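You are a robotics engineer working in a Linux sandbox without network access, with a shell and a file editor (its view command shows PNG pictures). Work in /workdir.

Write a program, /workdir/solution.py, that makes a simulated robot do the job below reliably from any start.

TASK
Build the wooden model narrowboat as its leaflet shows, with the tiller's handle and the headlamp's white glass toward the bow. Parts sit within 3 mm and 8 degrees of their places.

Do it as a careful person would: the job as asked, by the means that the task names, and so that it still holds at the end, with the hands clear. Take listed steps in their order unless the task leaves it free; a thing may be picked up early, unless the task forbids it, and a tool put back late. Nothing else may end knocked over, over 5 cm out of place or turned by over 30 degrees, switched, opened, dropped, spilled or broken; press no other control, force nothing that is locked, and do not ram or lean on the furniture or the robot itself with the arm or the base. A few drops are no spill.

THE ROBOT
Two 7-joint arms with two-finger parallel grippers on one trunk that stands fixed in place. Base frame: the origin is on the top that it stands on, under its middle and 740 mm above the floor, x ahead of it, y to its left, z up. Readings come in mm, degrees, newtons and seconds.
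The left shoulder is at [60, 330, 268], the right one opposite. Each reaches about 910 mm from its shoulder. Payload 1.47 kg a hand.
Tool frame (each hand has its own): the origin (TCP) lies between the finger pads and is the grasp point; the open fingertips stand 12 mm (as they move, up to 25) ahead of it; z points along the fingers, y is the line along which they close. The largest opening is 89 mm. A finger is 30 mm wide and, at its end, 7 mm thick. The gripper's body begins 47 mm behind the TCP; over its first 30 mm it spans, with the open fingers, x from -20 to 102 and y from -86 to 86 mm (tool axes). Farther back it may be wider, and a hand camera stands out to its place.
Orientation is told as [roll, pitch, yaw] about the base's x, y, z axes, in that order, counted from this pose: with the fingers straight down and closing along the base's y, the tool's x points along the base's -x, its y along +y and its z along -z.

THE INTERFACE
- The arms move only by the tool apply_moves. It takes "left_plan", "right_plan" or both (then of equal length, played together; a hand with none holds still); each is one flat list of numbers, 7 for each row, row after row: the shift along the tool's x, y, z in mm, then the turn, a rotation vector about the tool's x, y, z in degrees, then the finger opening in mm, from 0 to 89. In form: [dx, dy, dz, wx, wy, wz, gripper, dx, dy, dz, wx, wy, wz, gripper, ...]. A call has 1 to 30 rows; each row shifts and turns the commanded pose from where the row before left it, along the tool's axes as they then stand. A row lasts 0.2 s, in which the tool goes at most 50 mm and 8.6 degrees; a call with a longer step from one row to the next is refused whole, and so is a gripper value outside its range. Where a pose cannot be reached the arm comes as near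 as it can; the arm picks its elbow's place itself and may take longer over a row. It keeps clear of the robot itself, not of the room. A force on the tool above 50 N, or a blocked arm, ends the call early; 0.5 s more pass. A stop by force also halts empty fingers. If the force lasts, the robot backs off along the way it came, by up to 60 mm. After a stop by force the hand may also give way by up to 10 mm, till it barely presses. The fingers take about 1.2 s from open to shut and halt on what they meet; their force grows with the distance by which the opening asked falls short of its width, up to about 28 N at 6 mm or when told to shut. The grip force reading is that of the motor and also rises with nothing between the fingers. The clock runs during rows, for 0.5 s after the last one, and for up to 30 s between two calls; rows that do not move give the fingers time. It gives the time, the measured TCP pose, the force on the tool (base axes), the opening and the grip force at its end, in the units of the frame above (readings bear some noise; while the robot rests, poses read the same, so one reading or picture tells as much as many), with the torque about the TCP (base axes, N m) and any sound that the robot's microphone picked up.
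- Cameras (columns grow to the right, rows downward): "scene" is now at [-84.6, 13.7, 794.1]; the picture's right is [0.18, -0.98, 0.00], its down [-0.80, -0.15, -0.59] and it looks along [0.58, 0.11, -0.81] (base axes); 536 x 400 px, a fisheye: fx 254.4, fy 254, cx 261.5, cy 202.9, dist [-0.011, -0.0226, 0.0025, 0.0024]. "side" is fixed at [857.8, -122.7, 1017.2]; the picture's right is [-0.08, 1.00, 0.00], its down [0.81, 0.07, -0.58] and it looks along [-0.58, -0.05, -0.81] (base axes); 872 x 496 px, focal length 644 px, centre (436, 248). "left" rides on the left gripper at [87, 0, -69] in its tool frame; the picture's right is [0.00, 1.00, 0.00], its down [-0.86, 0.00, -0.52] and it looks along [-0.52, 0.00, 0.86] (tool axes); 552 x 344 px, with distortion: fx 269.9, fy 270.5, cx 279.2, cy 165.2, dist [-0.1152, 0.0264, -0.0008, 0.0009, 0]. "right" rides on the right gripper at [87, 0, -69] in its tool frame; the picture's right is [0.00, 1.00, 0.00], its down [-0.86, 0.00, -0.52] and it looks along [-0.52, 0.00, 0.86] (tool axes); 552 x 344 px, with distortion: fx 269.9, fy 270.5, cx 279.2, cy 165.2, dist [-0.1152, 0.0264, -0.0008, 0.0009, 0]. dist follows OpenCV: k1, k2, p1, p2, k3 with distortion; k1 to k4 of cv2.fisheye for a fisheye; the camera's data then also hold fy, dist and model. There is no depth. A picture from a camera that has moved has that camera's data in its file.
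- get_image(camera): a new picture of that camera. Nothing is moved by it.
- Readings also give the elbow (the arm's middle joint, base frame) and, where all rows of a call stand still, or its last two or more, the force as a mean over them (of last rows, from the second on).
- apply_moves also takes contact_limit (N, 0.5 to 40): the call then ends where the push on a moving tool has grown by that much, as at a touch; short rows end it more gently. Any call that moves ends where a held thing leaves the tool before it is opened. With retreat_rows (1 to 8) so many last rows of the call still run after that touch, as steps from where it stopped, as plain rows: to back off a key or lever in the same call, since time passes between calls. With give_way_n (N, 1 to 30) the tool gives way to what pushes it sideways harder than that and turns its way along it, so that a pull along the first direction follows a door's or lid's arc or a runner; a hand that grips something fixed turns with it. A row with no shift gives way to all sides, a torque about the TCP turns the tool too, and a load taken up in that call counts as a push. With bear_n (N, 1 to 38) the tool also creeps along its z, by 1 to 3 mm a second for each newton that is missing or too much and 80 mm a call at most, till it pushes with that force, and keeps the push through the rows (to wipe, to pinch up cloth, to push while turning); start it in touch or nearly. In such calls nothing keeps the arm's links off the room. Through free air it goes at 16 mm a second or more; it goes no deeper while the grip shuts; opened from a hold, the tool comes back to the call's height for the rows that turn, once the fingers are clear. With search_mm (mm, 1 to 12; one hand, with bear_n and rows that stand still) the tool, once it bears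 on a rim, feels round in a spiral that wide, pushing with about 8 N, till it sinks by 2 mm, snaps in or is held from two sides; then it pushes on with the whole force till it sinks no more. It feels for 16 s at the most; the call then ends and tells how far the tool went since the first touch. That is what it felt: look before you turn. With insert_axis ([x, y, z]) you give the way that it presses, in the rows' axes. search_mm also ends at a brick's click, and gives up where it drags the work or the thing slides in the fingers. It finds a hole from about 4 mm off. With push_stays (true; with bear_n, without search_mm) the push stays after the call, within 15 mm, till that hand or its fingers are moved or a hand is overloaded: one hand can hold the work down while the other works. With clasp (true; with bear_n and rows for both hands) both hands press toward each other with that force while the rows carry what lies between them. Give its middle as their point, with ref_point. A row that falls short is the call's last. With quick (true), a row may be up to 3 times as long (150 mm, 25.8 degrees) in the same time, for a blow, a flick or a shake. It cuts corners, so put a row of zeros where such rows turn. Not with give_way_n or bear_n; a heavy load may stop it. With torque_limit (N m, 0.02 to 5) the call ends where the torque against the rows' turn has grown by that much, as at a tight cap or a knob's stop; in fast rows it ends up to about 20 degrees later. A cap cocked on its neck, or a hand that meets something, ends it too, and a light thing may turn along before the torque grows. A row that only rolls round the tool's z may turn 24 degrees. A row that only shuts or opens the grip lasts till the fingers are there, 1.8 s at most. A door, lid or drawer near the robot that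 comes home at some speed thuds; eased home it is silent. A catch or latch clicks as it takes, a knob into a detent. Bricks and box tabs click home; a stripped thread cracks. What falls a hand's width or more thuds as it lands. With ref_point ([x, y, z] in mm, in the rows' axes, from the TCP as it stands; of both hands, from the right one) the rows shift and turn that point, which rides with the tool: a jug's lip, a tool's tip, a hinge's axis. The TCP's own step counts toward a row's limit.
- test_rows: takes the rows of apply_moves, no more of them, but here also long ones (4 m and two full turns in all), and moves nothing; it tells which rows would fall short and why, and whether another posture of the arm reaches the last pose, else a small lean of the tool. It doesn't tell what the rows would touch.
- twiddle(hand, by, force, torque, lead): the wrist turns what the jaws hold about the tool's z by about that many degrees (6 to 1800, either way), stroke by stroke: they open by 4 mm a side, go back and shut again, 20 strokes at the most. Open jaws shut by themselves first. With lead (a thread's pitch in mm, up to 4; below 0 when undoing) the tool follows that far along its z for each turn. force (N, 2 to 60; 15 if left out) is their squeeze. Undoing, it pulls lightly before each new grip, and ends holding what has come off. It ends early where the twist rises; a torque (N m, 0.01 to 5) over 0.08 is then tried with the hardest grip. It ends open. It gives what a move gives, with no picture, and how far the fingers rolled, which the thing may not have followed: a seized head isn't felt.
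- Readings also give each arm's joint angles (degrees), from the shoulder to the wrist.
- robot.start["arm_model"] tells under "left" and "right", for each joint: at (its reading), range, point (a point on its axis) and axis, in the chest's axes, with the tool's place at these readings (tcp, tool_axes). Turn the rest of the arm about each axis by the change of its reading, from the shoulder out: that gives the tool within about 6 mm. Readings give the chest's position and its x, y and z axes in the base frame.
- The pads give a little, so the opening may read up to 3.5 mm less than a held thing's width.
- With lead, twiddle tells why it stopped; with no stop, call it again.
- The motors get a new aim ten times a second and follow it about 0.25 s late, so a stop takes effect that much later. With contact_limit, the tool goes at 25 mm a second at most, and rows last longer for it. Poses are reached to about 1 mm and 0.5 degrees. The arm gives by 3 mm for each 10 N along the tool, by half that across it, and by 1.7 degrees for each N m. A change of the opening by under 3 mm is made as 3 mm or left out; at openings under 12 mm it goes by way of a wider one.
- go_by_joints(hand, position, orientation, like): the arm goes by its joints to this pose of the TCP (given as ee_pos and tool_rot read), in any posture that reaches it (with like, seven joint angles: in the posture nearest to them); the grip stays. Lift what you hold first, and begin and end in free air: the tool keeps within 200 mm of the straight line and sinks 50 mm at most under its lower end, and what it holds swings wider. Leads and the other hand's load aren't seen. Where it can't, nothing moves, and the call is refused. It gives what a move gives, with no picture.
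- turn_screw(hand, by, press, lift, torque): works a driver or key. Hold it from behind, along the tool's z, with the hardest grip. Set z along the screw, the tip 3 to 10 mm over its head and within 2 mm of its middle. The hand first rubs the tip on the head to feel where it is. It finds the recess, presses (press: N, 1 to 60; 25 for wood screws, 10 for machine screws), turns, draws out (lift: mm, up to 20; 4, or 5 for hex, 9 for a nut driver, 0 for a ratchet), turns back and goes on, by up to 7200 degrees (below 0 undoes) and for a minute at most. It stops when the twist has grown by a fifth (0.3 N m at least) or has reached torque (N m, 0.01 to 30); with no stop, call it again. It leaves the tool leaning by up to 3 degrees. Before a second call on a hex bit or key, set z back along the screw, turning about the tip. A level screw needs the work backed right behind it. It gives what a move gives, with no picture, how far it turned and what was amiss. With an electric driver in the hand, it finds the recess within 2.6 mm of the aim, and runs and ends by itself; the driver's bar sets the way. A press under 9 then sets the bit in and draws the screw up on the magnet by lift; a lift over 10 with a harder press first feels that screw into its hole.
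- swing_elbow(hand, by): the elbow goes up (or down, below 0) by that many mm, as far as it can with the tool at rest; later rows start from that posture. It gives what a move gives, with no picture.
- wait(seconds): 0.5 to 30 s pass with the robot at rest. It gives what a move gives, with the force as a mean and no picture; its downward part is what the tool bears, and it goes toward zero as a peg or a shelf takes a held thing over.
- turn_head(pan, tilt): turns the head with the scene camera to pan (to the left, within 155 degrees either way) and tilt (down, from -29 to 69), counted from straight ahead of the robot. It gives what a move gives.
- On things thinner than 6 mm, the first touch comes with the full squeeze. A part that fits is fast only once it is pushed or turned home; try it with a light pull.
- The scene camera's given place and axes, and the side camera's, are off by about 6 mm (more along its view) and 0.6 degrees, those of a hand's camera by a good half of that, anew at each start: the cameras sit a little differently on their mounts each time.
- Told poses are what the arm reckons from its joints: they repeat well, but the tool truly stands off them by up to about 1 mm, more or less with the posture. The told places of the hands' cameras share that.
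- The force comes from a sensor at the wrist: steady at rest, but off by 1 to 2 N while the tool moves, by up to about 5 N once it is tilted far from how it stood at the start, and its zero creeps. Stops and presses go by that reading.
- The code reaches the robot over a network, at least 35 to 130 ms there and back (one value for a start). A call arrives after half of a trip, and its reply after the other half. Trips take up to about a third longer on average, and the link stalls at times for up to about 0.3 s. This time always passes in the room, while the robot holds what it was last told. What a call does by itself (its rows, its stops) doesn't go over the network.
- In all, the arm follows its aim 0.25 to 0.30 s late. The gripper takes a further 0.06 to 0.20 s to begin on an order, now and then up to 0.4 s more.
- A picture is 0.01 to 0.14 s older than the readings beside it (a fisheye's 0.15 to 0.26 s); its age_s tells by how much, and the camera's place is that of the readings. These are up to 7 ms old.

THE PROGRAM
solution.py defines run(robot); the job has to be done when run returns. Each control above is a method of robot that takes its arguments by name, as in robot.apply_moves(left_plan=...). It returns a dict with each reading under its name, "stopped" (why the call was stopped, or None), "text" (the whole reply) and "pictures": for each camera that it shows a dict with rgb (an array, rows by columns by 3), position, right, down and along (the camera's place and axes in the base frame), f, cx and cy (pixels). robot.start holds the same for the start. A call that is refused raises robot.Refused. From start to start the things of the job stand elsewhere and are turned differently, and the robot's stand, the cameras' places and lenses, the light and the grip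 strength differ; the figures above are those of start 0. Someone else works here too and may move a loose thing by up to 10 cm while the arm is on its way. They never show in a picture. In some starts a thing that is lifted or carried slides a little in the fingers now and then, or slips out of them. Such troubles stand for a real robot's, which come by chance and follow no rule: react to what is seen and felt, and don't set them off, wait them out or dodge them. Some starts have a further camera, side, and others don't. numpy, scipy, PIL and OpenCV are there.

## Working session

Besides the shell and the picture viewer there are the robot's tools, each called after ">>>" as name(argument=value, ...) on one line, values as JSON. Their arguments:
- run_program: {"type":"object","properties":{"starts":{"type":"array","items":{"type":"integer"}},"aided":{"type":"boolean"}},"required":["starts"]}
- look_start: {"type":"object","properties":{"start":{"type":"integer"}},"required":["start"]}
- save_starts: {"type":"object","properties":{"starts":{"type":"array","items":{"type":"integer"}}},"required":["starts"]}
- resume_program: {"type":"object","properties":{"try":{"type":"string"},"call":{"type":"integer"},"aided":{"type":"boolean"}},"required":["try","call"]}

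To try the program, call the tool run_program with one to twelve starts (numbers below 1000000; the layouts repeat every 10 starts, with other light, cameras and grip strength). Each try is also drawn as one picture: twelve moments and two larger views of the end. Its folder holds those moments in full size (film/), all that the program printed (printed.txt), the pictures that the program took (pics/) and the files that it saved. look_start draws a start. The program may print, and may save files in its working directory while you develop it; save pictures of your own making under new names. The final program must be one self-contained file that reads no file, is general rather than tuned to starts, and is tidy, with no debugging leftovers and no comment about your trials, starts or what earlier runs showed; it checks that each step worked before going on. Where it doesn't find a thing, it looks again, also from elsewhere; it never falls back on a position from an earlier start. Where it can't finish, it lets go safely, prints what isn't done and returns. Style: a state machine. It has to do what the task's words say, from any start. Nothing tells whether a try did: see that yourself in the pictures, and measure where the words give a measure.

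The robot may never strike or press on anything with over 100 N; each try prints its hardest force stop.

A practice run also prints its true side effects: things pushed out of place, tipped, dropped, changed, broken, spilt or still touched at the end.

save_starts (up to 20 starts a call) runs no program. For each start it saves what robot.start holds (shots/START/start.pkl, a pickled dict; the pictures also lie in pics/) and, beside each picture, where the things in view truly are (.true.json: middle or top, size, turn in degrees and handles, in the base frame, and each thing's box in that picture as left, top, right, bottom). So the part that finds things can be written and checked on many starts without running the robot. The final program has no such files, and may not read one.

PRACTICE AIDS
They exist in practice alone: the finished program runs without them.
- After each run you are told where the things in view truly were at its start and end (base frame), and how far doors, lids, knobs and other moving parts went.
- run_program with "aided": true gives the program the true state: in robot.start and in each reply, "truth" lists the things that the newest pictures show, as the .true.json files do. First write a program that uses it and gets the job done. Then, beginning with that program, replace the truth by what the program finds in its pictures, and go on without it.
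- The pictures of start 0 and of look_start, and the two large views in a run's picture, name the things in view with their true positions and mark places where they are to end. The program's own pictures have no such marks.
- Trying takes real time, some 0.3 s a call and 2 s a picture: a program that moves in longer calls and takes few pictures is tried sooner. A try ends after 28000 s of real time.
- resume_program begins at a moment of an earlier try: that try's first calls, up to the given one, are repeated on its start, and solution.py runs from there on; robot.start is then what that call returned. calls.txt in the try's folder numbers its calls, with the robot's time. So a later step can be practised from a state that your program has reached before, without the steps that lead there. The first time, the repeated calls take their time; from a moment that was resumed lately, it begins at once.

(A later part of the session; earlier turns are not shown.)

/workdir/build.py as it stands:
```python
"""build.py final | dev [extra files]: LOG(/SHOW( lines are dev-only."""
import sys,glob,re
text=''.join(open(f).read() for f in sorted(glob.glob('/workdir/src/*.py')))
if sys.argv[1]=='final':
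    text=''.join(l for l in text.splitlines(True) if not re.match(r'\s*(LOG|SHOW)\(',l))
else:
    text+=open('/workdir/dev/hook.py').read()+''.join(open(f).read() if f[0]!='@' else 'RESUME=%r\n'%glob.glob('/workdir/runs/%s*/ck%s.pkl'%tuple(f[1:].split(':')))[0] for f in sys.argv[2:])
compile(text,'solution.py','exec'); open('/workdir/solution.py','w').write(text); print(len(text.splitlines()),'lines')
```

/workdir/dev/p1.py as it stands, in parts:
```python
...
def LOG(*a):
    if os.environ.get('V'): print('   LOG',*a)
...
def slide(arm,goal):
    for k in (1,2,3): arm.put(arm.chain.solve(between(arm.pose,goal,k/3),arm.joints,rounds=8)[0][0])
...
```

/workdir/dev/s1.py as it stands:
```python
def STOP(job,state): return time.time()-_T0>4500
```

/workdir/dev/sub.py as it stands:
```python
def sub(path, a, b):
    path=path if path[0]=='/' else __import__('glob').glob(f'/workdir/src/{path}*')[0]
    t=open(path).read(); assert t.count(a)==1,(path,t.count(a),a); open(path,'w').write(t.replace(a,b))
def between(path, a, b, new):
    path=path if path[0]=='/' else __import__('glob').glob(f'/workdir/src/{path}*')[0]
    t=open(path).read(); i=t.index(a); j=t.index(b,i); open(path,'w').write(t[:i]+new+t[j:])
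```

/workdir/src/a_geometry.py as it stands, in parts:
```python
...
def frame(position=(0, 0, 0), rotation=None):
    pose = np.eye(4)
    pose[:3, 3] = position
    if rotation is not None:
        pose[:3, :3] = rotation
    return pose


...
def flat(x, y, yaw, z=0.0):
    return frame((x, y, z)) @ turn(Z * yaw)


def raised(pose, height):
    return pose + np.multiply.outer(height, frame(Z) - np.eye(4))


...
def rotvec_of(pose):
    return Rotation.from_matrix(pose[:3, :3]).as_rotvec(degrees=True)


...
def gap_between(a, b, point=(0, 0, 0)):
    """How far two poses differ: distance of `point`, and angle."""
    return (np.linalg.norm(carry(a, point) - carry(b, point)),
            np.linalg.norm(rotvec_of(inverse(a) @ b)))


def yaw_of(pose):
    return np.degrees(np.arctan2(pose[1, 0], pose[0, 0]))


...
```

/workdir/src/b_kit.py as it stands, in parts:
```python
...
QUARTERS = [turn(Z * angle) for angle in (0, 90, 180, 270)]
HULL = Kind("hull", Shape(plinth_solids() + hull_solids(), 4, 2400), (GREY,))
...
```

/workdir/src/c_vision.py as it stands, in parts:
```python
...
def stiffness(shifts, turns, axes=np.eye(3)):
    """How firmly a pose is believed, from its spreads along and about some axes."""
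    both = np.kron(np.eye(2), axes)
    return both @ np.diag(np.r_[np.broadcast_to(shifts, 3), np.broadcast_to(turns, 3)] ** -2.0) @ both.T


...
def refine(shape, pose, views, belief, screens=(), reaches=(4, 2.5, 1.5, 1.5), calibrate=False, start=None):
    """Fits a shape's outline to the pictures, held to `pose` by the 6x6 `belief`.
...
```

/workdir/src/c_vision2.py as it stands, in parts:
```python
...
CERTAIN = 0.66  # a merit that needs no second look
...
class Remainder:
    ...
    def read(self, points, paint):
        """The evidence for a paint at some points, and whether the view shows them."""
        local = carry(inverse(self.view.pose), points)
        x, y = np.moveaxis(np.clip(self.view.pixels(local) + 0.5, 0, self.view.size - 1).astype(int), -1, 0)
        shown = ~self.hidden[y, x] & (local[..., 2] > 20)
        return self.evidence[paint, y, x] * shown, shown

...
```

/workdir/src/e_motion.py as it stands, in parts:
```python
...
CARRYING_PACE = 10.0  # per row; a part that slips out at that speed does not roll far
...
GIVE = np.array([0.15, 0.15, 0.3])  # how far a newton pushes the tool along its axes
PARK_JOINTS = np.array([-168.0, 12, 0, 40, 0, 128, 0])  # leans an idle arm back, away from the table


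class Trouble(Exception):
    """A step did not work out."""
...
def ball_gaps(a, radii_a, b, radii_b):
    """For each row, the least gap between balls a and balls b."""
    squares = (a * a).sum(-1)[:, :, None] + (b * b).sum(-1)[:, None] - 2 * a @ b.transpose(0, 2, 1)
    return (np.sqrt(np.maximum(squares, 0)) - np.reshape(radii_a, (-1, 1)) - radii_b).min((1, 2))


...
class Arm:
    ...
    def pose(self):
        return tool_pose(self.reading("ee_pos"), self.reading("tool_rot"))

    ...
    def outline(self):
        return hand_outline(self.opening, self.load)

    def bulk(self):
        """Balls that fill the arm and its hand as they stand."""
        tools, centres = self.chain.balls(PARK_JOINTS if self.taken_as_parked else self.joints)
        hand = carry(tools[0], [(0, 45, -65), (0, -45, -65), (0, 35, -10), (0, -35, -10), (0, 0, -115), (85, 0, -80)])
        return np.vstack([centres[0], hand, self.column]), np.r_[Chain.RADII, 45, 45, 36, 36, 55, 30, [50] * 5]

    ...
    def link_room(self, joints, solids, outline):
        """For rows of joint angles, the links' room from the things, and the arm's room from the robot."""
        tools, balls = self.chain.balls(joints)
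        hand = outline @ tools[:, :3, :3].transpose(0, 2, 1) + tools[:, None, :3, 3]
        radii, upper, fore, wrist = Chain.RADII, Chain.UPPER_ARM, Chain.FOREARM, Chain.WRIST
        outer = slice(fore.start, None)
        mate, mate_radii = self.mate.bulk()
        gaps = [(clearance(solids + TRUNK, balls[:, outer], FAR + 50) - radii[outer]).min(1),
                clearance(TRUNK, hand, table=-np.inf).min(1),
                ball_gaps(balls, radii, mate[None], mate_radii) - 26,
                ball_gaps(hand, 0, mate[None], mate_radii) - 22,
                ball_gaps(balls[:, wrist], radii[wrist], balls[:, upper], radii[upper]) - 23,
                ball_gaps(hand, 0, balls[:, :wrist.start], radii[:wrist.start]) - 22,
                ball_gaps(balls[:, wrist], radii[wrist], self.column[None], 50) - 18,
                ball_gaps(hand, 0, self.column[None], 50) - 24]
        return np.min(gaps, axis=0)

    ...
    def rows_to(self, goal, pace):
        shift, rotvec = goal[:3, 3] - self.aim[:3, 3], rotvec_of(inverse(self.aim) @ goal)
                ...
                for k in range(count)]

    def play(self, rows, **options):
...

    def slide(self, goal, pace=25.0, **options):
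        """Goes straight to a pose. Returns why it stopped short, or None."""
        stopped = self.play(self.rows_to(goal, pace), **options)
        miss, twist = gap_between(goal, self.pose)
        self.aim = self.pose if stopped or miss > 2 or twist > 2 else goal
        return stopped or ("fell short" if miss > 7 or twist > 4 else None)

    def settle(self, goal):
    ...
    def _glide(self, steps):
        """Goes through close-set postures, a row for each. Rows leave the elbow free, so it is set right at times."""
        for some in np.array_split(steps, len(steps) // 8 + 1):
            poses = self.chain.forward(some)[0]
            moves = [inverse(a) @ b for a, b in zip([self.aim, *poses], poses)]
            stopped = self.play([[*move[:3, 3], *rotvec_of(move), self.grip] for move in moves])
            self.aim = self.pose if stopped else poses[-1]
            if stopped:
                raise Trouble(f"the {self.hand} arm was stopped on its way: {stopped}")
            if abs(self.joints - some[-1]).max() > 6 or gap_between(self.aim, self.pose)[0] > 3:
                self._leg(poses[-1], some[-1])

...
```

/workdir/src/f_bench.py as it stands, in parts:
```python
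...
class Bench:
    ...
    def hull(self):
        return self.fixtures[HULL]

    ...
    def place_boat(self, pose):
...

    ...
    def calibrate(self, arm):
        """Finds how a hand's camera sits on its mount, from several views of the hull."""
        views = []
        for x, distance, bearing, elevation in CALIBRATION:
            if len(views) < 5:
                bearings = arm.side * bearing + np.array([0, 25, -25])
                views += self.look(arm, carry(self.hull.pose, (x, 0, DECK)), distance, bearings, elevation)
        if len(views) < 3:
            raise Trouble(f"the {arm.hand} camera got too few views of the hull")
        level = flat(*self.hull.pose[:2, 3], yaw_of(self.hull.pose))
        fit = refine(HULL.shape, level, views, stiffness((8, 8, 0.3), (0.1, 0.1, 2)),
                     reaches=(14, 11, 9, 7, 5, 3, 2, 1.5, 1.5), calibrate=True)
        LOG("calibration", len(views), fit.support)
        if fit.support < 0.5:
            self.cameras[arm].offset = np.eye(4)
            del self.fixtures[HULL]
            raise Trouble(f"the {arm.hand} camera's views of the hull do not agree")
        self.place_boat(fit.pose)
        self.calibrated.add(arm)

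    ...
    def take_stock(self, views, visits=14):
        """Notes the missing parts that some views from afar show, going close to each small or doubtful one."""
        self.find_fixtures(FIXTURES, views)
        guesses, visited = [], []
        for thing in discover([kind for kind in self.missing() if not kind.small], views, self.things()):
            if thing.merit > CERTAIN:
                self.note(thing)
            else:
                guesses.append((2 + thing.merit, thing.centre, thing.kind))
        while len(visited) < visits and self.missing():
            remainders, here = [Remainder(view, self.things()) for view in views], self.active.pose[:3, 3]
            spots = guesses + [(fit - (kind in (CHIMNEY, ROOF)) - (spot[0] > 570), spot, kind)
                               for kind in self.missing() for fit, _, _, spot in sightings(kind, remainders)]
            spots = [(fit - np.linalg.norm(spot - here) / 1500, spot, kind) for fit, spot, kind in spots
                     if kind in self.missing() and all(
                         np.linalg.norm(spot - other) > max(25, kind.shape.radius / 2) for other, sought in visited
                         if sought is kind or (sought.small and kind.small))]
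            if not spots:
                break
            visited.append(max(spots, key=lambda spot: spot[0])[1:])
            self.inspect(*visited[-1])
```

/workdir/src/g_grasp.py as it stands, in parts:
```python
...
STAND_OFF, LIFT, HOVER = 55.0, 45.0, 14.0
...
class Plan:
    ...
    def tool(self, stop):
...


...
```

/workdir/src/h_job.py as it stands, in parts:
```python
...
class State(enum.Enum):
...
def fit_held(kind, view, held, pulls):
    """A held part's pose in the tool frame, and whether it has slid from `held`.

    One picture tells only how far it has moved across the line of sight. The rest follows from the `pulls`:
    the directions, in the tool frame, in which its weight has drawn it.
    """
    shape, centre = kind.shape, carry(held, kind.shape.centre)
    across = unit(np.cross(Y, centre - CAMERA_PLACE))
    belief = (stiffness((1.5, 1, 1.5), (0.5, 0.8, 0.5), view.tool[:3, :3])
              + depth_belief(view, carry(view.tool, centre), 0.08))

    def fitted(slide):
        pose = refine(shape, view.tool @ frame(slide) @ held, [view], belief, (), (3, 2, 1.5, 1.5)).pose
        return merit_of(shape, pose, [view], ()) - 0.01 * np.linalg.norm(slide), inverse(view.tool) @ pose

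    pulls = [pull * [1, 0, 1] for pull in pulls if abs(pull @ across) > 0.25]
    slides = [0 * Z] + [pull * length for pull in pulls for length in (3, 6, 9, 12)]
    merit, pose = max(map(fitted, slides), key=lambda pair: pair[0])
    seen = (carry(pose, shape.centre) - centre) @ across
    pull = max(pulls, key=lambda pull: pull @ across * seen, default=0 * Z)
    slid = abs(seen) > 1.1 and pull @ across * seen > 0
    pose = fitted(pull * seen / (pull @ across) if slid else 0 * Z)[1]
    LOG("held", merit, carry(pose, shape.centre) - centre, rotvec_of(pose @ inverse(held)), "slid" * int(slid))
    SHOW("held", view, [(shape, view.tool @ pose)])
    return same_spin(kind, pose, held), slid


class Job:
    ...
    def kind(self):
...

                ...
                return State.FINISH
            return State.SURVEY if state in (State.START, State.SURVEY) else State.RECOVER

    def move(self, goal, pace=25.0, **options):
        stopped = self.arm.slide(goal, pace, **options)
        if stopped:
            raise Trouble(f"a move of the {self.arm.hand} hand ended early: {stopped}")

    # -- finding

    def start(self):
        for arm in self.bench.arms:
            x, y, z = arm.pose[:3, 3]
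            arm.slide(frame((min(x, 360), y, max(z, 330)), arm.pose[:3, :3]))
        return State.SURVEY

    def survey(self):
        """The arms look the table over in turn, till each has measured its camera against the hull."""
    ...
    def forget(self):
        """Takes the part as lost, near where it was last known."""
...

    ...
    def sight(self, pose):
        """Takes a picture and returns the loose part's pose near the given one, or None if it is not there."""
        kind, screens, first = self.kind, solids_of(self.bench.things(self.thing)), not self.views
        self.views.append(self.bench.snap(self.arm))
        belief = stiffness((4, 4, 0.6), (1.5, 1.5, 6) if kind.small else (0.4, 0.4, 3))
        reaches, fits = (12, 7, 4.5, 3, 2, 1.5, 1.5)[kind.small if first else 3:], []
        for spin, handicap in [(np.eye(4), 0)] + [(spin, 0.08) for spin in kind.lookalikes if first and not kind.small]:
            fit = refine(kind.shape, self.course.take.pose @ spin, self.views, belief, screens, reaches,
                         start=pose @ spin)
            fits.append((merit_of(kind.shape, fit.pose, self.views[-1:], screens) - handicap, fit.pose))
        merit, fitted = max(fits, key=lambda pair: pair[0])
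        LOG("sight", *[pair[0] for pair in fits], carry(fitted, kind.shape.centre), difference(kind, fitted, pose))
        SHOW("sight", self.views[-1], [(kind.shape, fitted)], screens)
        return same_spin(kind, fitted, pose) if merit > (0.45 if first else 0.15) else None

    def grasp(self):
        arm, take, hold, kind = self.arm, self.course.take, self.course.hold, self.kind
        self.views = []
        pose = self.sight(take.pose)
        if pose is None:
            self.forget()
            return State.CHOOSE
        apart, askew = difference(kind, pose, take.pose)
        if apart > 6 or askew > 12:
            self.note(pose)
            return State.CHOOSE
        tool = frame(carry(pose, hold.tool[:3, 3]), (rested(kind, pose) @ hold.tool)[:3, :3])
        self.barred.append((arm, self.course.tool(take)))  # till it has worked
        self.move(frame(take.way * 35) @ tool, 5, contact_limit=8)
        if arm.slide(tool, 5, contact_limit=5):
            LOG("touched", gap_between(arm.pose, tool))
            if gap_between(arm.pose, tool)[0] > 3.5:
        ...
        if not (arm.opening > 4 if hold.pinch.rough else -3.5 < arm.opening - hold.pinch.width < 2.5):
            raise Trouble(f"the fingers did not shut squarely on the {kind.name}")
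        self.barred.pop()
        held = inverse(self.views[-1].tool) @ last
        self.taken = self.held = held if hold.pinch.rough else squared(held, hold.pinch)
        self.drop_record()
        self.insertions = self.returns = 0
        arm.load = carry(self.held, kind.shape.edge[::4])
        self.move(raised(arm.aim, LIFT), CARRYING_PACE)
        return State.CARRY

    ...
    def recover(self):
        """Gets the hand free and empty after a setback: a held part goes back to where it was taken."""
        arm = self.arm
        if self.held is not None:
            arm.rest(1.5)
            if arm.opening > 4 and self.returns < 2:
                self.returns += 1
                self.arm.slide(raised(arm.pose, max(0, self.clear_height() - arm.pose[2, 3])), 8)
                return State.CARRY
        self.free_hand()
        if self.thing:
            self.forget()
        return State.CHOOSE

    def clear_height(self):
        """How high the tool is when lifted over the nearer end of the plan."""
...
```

```bash
cd /workdir && cp -r src /tmp/src_031 && cat > /tmp/e.py <<'EOF'
exec(open('/workdir/dev/sub.py').read())
# 1
sub('e_motion','''        stopped = self.play(self.rows_to(goal, pace), **options)
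        miss, twist = gap_between(goal, self.pose)
        self.aim = self.pose if stopped or miss > 2 or twist > 2 else goal
        return stopped or ("fell short" if miss > 7 or twist > 4 else None)
''','''        return self._follow(self.rows_to(goal, pace), goal, **options)

    def _follow(self, rows, goal, **options):
        stopped = self.play(rows, **options)
        miss, twist = gap_between(goal, self.pose)
        self.aim = self.pose if stopped or miss > 2 or twist > 2 else goal
        return stopped or (FELL_SHORT if miss > 7 or twist > 4 else None)
''')
sub('e_motion','''            stopped = self.play([[*move[:3, 3], *rotvec_of(move), self.grip] for move in moves])
            self.aim = self.pose if stopped else poses[-1]
            if stopped:
                raise Trouble(f"the {self.hand} arm was stopped on its way: {stopped}")
            if abs(self.joints - some[-1]).max() > 6 or gap_between(self.aim, self.pose)[0] > 3:
''','''            stopped = self._follow([[*move[:3, 3], *rotvec_of(move), self.grip] for move in moves], poses[-1])
            if stopped and stopped != FELL_SHORT:
                raise Trouble(f"the {self.hand} arm was stopped on its way: {stopped}")
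            if abs(self.joints - some[-1]).max() > 6 or gap_between(poses[-1], self.pose)[0] > 3:
''')
sub('e_motion','''  # leans an idle arm back, away from the table
''','''  # leans an idle arm back, away from the table
FELL_SHORT = "it fell short"
''')
# 2
sub('h_job','''    # -- finding
''','''    def lift(self, height):
        """Raises the hand to a height; where the robot's own body is in the way, it first backs off."""
        arm = self.arm
        if height > arm.aim[2, 3] + 1:
            stopped = arm.slide(raised(arm.aim, height - arm.aim[2, 3]), CARRYING_PACE)
            if stopped == FELL_SHORT:
                self.move(arm.aim @ frame(-25 * Z), 5, contact_limit=8)
                self.move(raised(arm.aim, max(0, height - arm.aim[2, 3])), CARRYING_PACE)
            elif stopped:
                raise Trouble(f"the {arm.hand} hand was stopped as it rose: {stopped}")

    # -- finding
''')
sub('h_job','''        self.move(raised(arm.aim, LIFT), CARRYING_PACE)
        return State.CARRY''','''        self.lift(arm.aim[2, 3] + LIFT)
        return State.CARRY''')
sub('h_job','''                self.arm.slide(raised(arm.pose, max(0, self.clear_height() - arm.pose[2, 3])), 8)
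''','''                self.lift(self.clear_height())
''')
# 3
sub('h_job','''merit > (0.45 if first else 0.15)''','''merit > (0.33 if first else 0.15)''')
sub('h_job','''        if pose is None:
            self.forget()
            return State.CHOOSE
        apart, askew''','''        if pose is None:
            self.barred.append((arm, self.course.tool(take)))
            self.forget()
            return State.CHOOSE
        apart, askew''')
# 4
between('f_bench','''        level = flat(*self.hull.pose[:2, 3], yaw_of(self.hull.pose))
''','''        self.calibrated.add(arm)''','''        camera, fits = self.cameras[arm], []
        for spin in QUARTERS[::2]:  # from afar, bow and stern can be mistaken
            level = flat(*self.hull.pose[:2, 3], yaw_of(self.hull.pose)) @ spin
            fit = refine(HULL.shape, level, views, stiffness((8, 8, 0.3), (0.1, 0.1, 2)),
                         reaches=(14, 11, 9, 7, 5, 3, 2, 1.5, 1.5), calibrate=True)
            fits.append((fit, camera.offset))
            camera.offset = np.eye(4)
        LOG("calibration", len(views), *[fit.support for fit, _ in fits])
        fit, offset = max(fits, key=lambda pair: pair[0].support)
        if fit.support < 0.55:
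            del self.fixtures[HULL]
            raise Trouble(f"the {arm.hand} camera's views of the hull do not agree")
        camera.offset = offset
        self.place_boat(fit.pose)
''')
# 5
sub('h_job','''for length in (3, 6, 9, 12)]''','''for length in range(3, 13 if kind.small else 31, 3)]''')
# 6
sub('e_motion','''        mate, mate_radii = self.mate.bulk()
''','''        mate, mate_radii = self.mate.bulk()
        flanks = 8.0 * (abs(outline[:, 1]) > 45)  # the robot keeps a wider berth round the fingers' linkage
''')
sub('e_motion','''ball_gaps(hand, 0, mate[None], mate_radii) - 22''','''ball_gaps(hand, flanks, mate[None], mate_radii) - 22''')
sub('e_motion','''ball_gaps(hand, 0, self.column[None], 50) - 24''','''ball_gaps(hand, flanks, self.column[None], 50) - 24''')
# 7
sub('f_bench','''            if thing.merit > CERTAIN:''','''            if thing.merit > CERTAIN and abs(thing.pose[2, :3]).max() > 0.995:''')
EOF
python /tmp/e.py && cat dev/sub.py && sed -n 150,185p src/f_bench.py && cat dev/pp.sh dev/p1.py
```

```text
def sub(path, a, b):
    path=path if path[0]=='/' else __import__('glob').glob(f'/workdir/src/{path}*')[0]
    t=open(path).read(); assert t.count(a)==1,(path,t.count(a),a); open(path,'w').write(t.replace(a,b))
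def between(path, a, b, new):
    path=path if path[0]=='/' else __import__('glob').glob(f'/workdir/src/{path}*')[0]
    t=open(path).read(); i=t.index(a); j=t.index(b,i); open(path,'w').write(t[:i]+new+t[j:])
            while standpoints and len(taken) < count + 2:
                best = max(range(len(standpoints)), key=lambda k: spread(standpoints[k], taken))
                worth += max(spread(standpoints[best], taken), 5) * (len(taken) < count)
                taken.append(standpoints.pop(best))
            tours.append((worth * bool(taken), arm, sorted(taken[:count], key=lambda s: s[3][6]) + taken[count:]))
        for _, arm, tour in sorted(tours, key=lambda tour: -tour[0]):
            left = count
            for _, _, pose, posture in tour:
                if left and (view := self.view_from(arm, pose, posture)):
                    left -= 1
                    yield view
            if left < count:
                return

    def survey(self, arm, number):
        """Views of an arm's side of the table; each number of survey looks from other places."""
        views = []
        for x, y, bearings, elevation in SURVEYS[number % 2]:
            x, y, veer = np.array([x, y, 0]) + arm.random.uniform(-50, 50, 3) * (number > 1)
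            views += self.look(arm, np.array([x, arm.side * y, 0]), 430, arm.side * np.add(bearings, veer), elevation)
        return views

    def find_fixtures(self, kinds, views):
        for kind in kinds:
            thing = self.fixtures.get(kind) or find_fixture(kind, views, self.things())
            if thing:
                self.fixtures[kind] = thing

    def track_boat(self, views, level, screens=(), reaches=(7, 4.5, 3, 2, 1.5, 1.5)):
        """Fits the boat to some views, by what carries the seats on that level. False if they show it gone."""
        steps = [step for step in self.seated if not STEPS[step][0].small and (
            level < ROOF_TOP or STEPS[step][0] is ROOF)]
        guide = Shape(seated_solids(steps) + hull_solids() * (level < ROOF_TOP), 3, 10)
        screens = [*screens, *solids_of(thing for thing in self.built if thing.kind.small)]
        pose = self.hull.pose
        fit = refine(guide, flat(*pose[:2, 3], yaw_of(pose)), views,
#!/bin/bash
# pp.sh SEED : offline planning on all layouts, two processes
cd /workdir; python dev/p1.py $1 0 1 2 3 4 > /tmp/a.txt 2>&1 &
python dev/p1.py $1 5 6 7 8 9 > /tmp/b.txt 2>&1; wait; cat /tmp/a.txt /tmp/b.txt
"""offline planning: p1.py SEED LAYOUTS... (env JIG=mm moves parts at random, ONLY=kind)"""
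exec(open('/workdir/dev/env2.py').read())
def LOG(*a):
    if os.environ.get('V'): print('   LOG',*a)
SHOW=LOG
class Refused(Exception): pass
def attach(B):
    B.robot.Refused=Refused; B.legs=0
    def put(arm,j):
        T=arm.chain.forward(j)[0][0]; r=arm.readings; h=arm.hand
        r[h+'_joint angles']=np.array(j); r[h+'_ee_pos']=T[:3,3]; r[h+'_tool_rot']=Rotation.from_matrix(T[:3,:3]@FINGERS_DOWN).as_euler('xyz',degrees=True); arm.aim=T
    def leg(arm,goal,posture): B.legs+=1; B.top=max(B.top,goal[2,3]); put(arm,posture)
    for a in B.arms:
        def glide(steps,a=a):
            T=a.chain.forward(steps)[0]; M=a.margins(steps,B.obstacles(),a.outline); B.legs=len(steps)//10; B.top=T[:,2,3].max(); put(a,steps[-1])
            m=[inverse(p)@q for p,q in zip(T,T[1:])]; assert all(np.linalg.norm(rotvec_of(x))<8 and np.linalg.norm(x[:3,3])<14 for x in m)
            B.note_=f' n{len(steps)} h{M[:20,2].max():.0f}/{M[:,2].max():.0f}'+(f' m{M.min(0).round()}' if (M.min(0)<np.minimum(M[[0,-1]].min(0),(14,22,62))-4).any() else '')
        a._glide=glide
        a._leg=lambda g,p,a=a: leg(a,g,p); a.put=lambda j,a=a: put(a,j)
        a.put(a.chain.solve(a.park_pose,PARK_JOINTS)[0][0])
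def slide(arm,goal):
    for k in (1,2,3): arm.put(arm.chain.solve(between(arm.pose,goal,k/3),arm.joints,rounds=8)[0][0])
def do(B,th,step):
    kind=th.kind; t0=time.time(); p=Planner(B,th,B.seat(step),[]).plan(); tp=time.time()-t0
    if not p: return None,f"{kind.name[:4]} NONE{th.centre[:2].round().astype(int)}^{angle_between(th.pose[:3,2],Z):.0f} {tp:.0f}s"
    if p.hold.pinch is None:
        B.loose.remove(th); d=(p.leave.pose-p.take.pose)[:3,3]*(.5 if kind.folds==ROUND else .9); th=Thing(kind,frame(d)@th.pose); B.loose.append(th)
        return th,f"DRAG {p.arm.hand[0]}{p.cost:.0f} {angle_between(p.tool(p.take)[:3,2],-Z):.0f} {(d@B.hull.pose[:3,:3]).round()[:2]} low{carry(p.tool(p.take),hand_outline(0))[:,2].min():.1f} {tp:.0f}s"
    a=p.arm; txt=f"{kind.name[:4]}{'^%.0f'%angle_between(th.pose[:3,2],Z) if os.environ.get('DROP') else ''} {a.hand[0]}{p.cost:.0f} {angle_between((p.take.pose@p.hold.tool)[:3,2],-Z):.0f}/{angle_between((p.leave.pose@p.hold.tool)[:3,2],-Z):.0f}"+('' if p.inserted else f' DET{"R"*p.hold.pinch.rough}{p.leave.pose[:2,3].round().astype(int)}')
    B.top=0
    try: B.use(a)
    except Trouble: txt+=' NOPARK'; a.mate.put(PARK_JOINTS); B.active=a
    a.readings[a.hand+'_opening']=p.take.opening; tool=p.take.pose@p.hold.tool
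    if not a.travel(frame(p.take.way*STAND_OFF)@tool,p.take.posture,B.obstacles()): txt+=' NOAPPROACH'; a.put(p.take.posture)
    slide(a,tool); B.loose.remove(th); a.readings[a.hand+'_opening']=p.hold.pinch.width; a.load=carry(inverse(p.hold.tool),kind.shape.edge[::4]); slide(a,raised(tool,LIFT))
    B.legs=0; B.top=0; tool=p.leave.pose@p.hold.tool
    if not a.travel(raised(tool,LIFT),p.leave.posture,B.obstacles()): txt+=' NOCARRY'; a.put(p.leave.posture)
    if os.environ.get('H'): txt+=B.note_
    slide(a,tool); a.load=np.zeros((0,3)); a.readings[a.hand+'_opening']=p.leave.opening; slide(a,frame(p.leave.way*STAND_OFF)@tool)
    if time.time()-t0>4: txt+=f' {tp:.0f}+{time.time()-t0-tp:.0f}s'
    if difference(kind,p.leave.pose,B.seat(step))[1]>5 and p.inserted: txt+=' ASKEW'
    elif p.inserted: B.seated.add(step); B.place_boat(B.hull.pose); return True,txt
    P=p.leave.pose
    if np.linalg.norm(off_rest(kind,P))>9:
        t=min(kind.topples,key=lambda t:abs(t.before[2]+P[2,2])); P=kind.grounded(nudge(P,np.r_[0,0,0,rotvec_of(swing(P[:3,:3]@(-Z if kind is ROOF else -Y*np.sign(P[2,1]) if kind is TILLER else -X),-Z))],kind.shape.centre)); txt+='T'
    th=Thing(kind,P); B.loose.append(th); return th,txt
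def jiggle(B,th,rng,d):
    B.loose.remove(th)
    for _ in range(100):
        P=th.kind.grounded(nudge(th.pose,np.r_[rng.uniform(-d,d,2)*.7,0,0,0,rng.uniform(0,360)],th.kind.shape.centre))
        if th.kind is BOW_BOARD: P=th.kind.grounded(P@turn(Y*90))
        if os.environ.get('DROP'): r=th.kind.stands[rng.integers(len(th.kind.stands))]; P=th.kind.grounded(flat(*P[:2,3],rng.uniform(0,360))@r)
        u=Thing(th.kind,P)
        if clearance(B.obstacles()+TRUNK,carry(P,th.kind.shape.edge),table=-np.inf).min()>8 and u.centre[0]>-20: break
    else: u=th
    B.loose.append(u); return u
if __name__=='__main__':
  for st in map(int,sys.argv[2:]):
    rng=np.random.default_rng(int(sys.argv[1])*100+st); B=world(10+st,rng); attach(B); out=[]
    for step,(kind,x,z) in enumerate(STEPS):
        th=next(t for t in B.loose if t.kind is kind)
        if os.environ.get('JIG'): th=jiggle(B,th,rng,float(os.environ['JIG']))
        for k in range(4):
            if kind.name[:3] not in os.environ.get('ONLY',kind.name): r=None; break
            r,txt=do(B,th,step); out.append(txt)
            if r in (None,True): break
            th=r
        if r is not True: B.loose.remove(th); B.seated.add(step); B.place_boat(B.hull.pose)
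    print(st,'|'.join(out),flush=True)
```

```bash
cd /workdir && python build.py dev dev/s1.py && time dev/pp.sh 5
```

```text
2749 lines
0 red  l21 0/0|blue l11 0/0|gree r27 0/0|roof r20 0/0|chim r70 15/75 7+1s|wate r124 15/15 DET[311 187] 4+3s|wate r70 15/77|vent l45 0/0 2+2s|vent r50 0/0 5+1s|life r78 30/30 7+1s|till r148 15/15 DET[ 445 -409] 7+0s|till r73 60/30 2+2s|bow  r50 15/15|head l77 15/15 3+1s
1 red  l32 15/15|blue l20 0/0|gree l35 15/15|roof l24 0/0|chim l60 0/90|wate l115 15/15 DET[282 406] 6+1s|wate l76 15/77|vent r46 0/0|vent r98 60/60 18+2s|life r78 15/15 5+1s|till r107 0/0 DET[ 437 -291] 6+0s|till r76 60/30|bow  r86 30/30 8+1s|head r21 0/0
2 red  l43 15/15|blue l34 30/30|gree r24 0/0|roof r20 0/0|chim l140 15/15 DET[357 263] 4+1s|chim l55 0/90|wate l117 0/0 DET[342 246] 4+1s|wate l75 15/77|vent r67 30/30 10+1s|vent r63 30/30 16+0s|life r64 15/15 4+0s|till r107 0/0 DET[ 488 -423] 6+0s|till l82 60/30 1+3s|bow  r54 15/15|head r34 30/30
3 red  r31 0/0|blue l22 0/0|gree l13 0/0|roof l23 0/0|chim l73 0/90 4+1s|wate r77 15/77 2+2s|vent r41 0/0 3+3s|vent r35 0/0|life l88 30/30 8+1s|till r121 0/0 DET[ 488 -285] 5+0s|till r80 60/30|bow  l48 15/15|head l21 0/0
4 red  l24 0/0|blue l20 0/0|gree r22 0/0|roof r20 0/0|chim r151 30/30 DET[368 337]|chim l68 0/90|wate r77 15/77 3+1s|vent r48 0/0|vent r37 0/0|life l73 15/15 6+2s|till r115 0/0 DET[ 486 -302] 9+1s|till l81 60/30 2+4s|bow  r110 30/30 5+1s|head r22 0/0
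5 red  l33 15/15|blue l21 0/0|gree l38 15/15|roof l22 0/0|chim l63 0/90 2+5s|wate l92 15/77|vent r45 0/0|vent r73 45/45 8+0s|life r64 15/15|till r104 0/0 DET[ 449 -164] 5+0s|till r72 60/30|bow  l40 0/0|head l19 0/0
6 red  r37 15/15|blue r22 15/15|gree r15 0/0|roof r20 0/0|chim r89 15/75 3+1s|wate r68 15/77|vent r41 0/0|vent r63 30/30 13+1s|life r159 15/15 DETR[ 468 -419] 6+0s|life r64 0/50|till r106 0/0 DET[ 457 -323] 5+0s|till r72 60/30|bow  r46 15/15|head r33 30/30
7 red  l27 15/15|blue l12 0/0|gree l77 45/45 5+0s|roof l24 0/0|chim l124 0/0 DET[373 351]|chim l62 0/90|wate l92 15/77|vent r45 0/0 3+2s|vent l47 0/0 3+1s|life r74 15/15 6+1s|till r108 0/0 DET[ 473 -342] 6+0s|till l79 60/30 2+4s|bow  r62 15/15|head r38 15/15
8 red  r22 0/0|blue l33 0/0|gree l32 15/15|roof l28 0/0|chim r136 0/0 DET[ 451 -302] 5+1s|chim r68 15/75 3+2s|wate r73 15/77 2+2s|vent r41 0/0|vent l74 45/45 15+2s|life l71 15/15 7+0s|till r168 45/45 DET[ 478 -319] 7+0s|till l87 60/30|bow  l35 0/0|head l93 30/30 6+1s
9 red  r22 0/0|blue l86 30/30 12+2s|gree l15 0/0|roof l19 0/0|chim l84 15/75 4+1s|wate r76 15/77|vent r42 0/0|vent r43 0/0|life r72 15/15 4+0s|till r179 30/5 DET[356 278] 13+2sT|till l82 60/30|bow  r74 15/15 8+1s|head r26 15/15
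real	4m54.649s
user	9m21.369s
sys	0m4.692s
```

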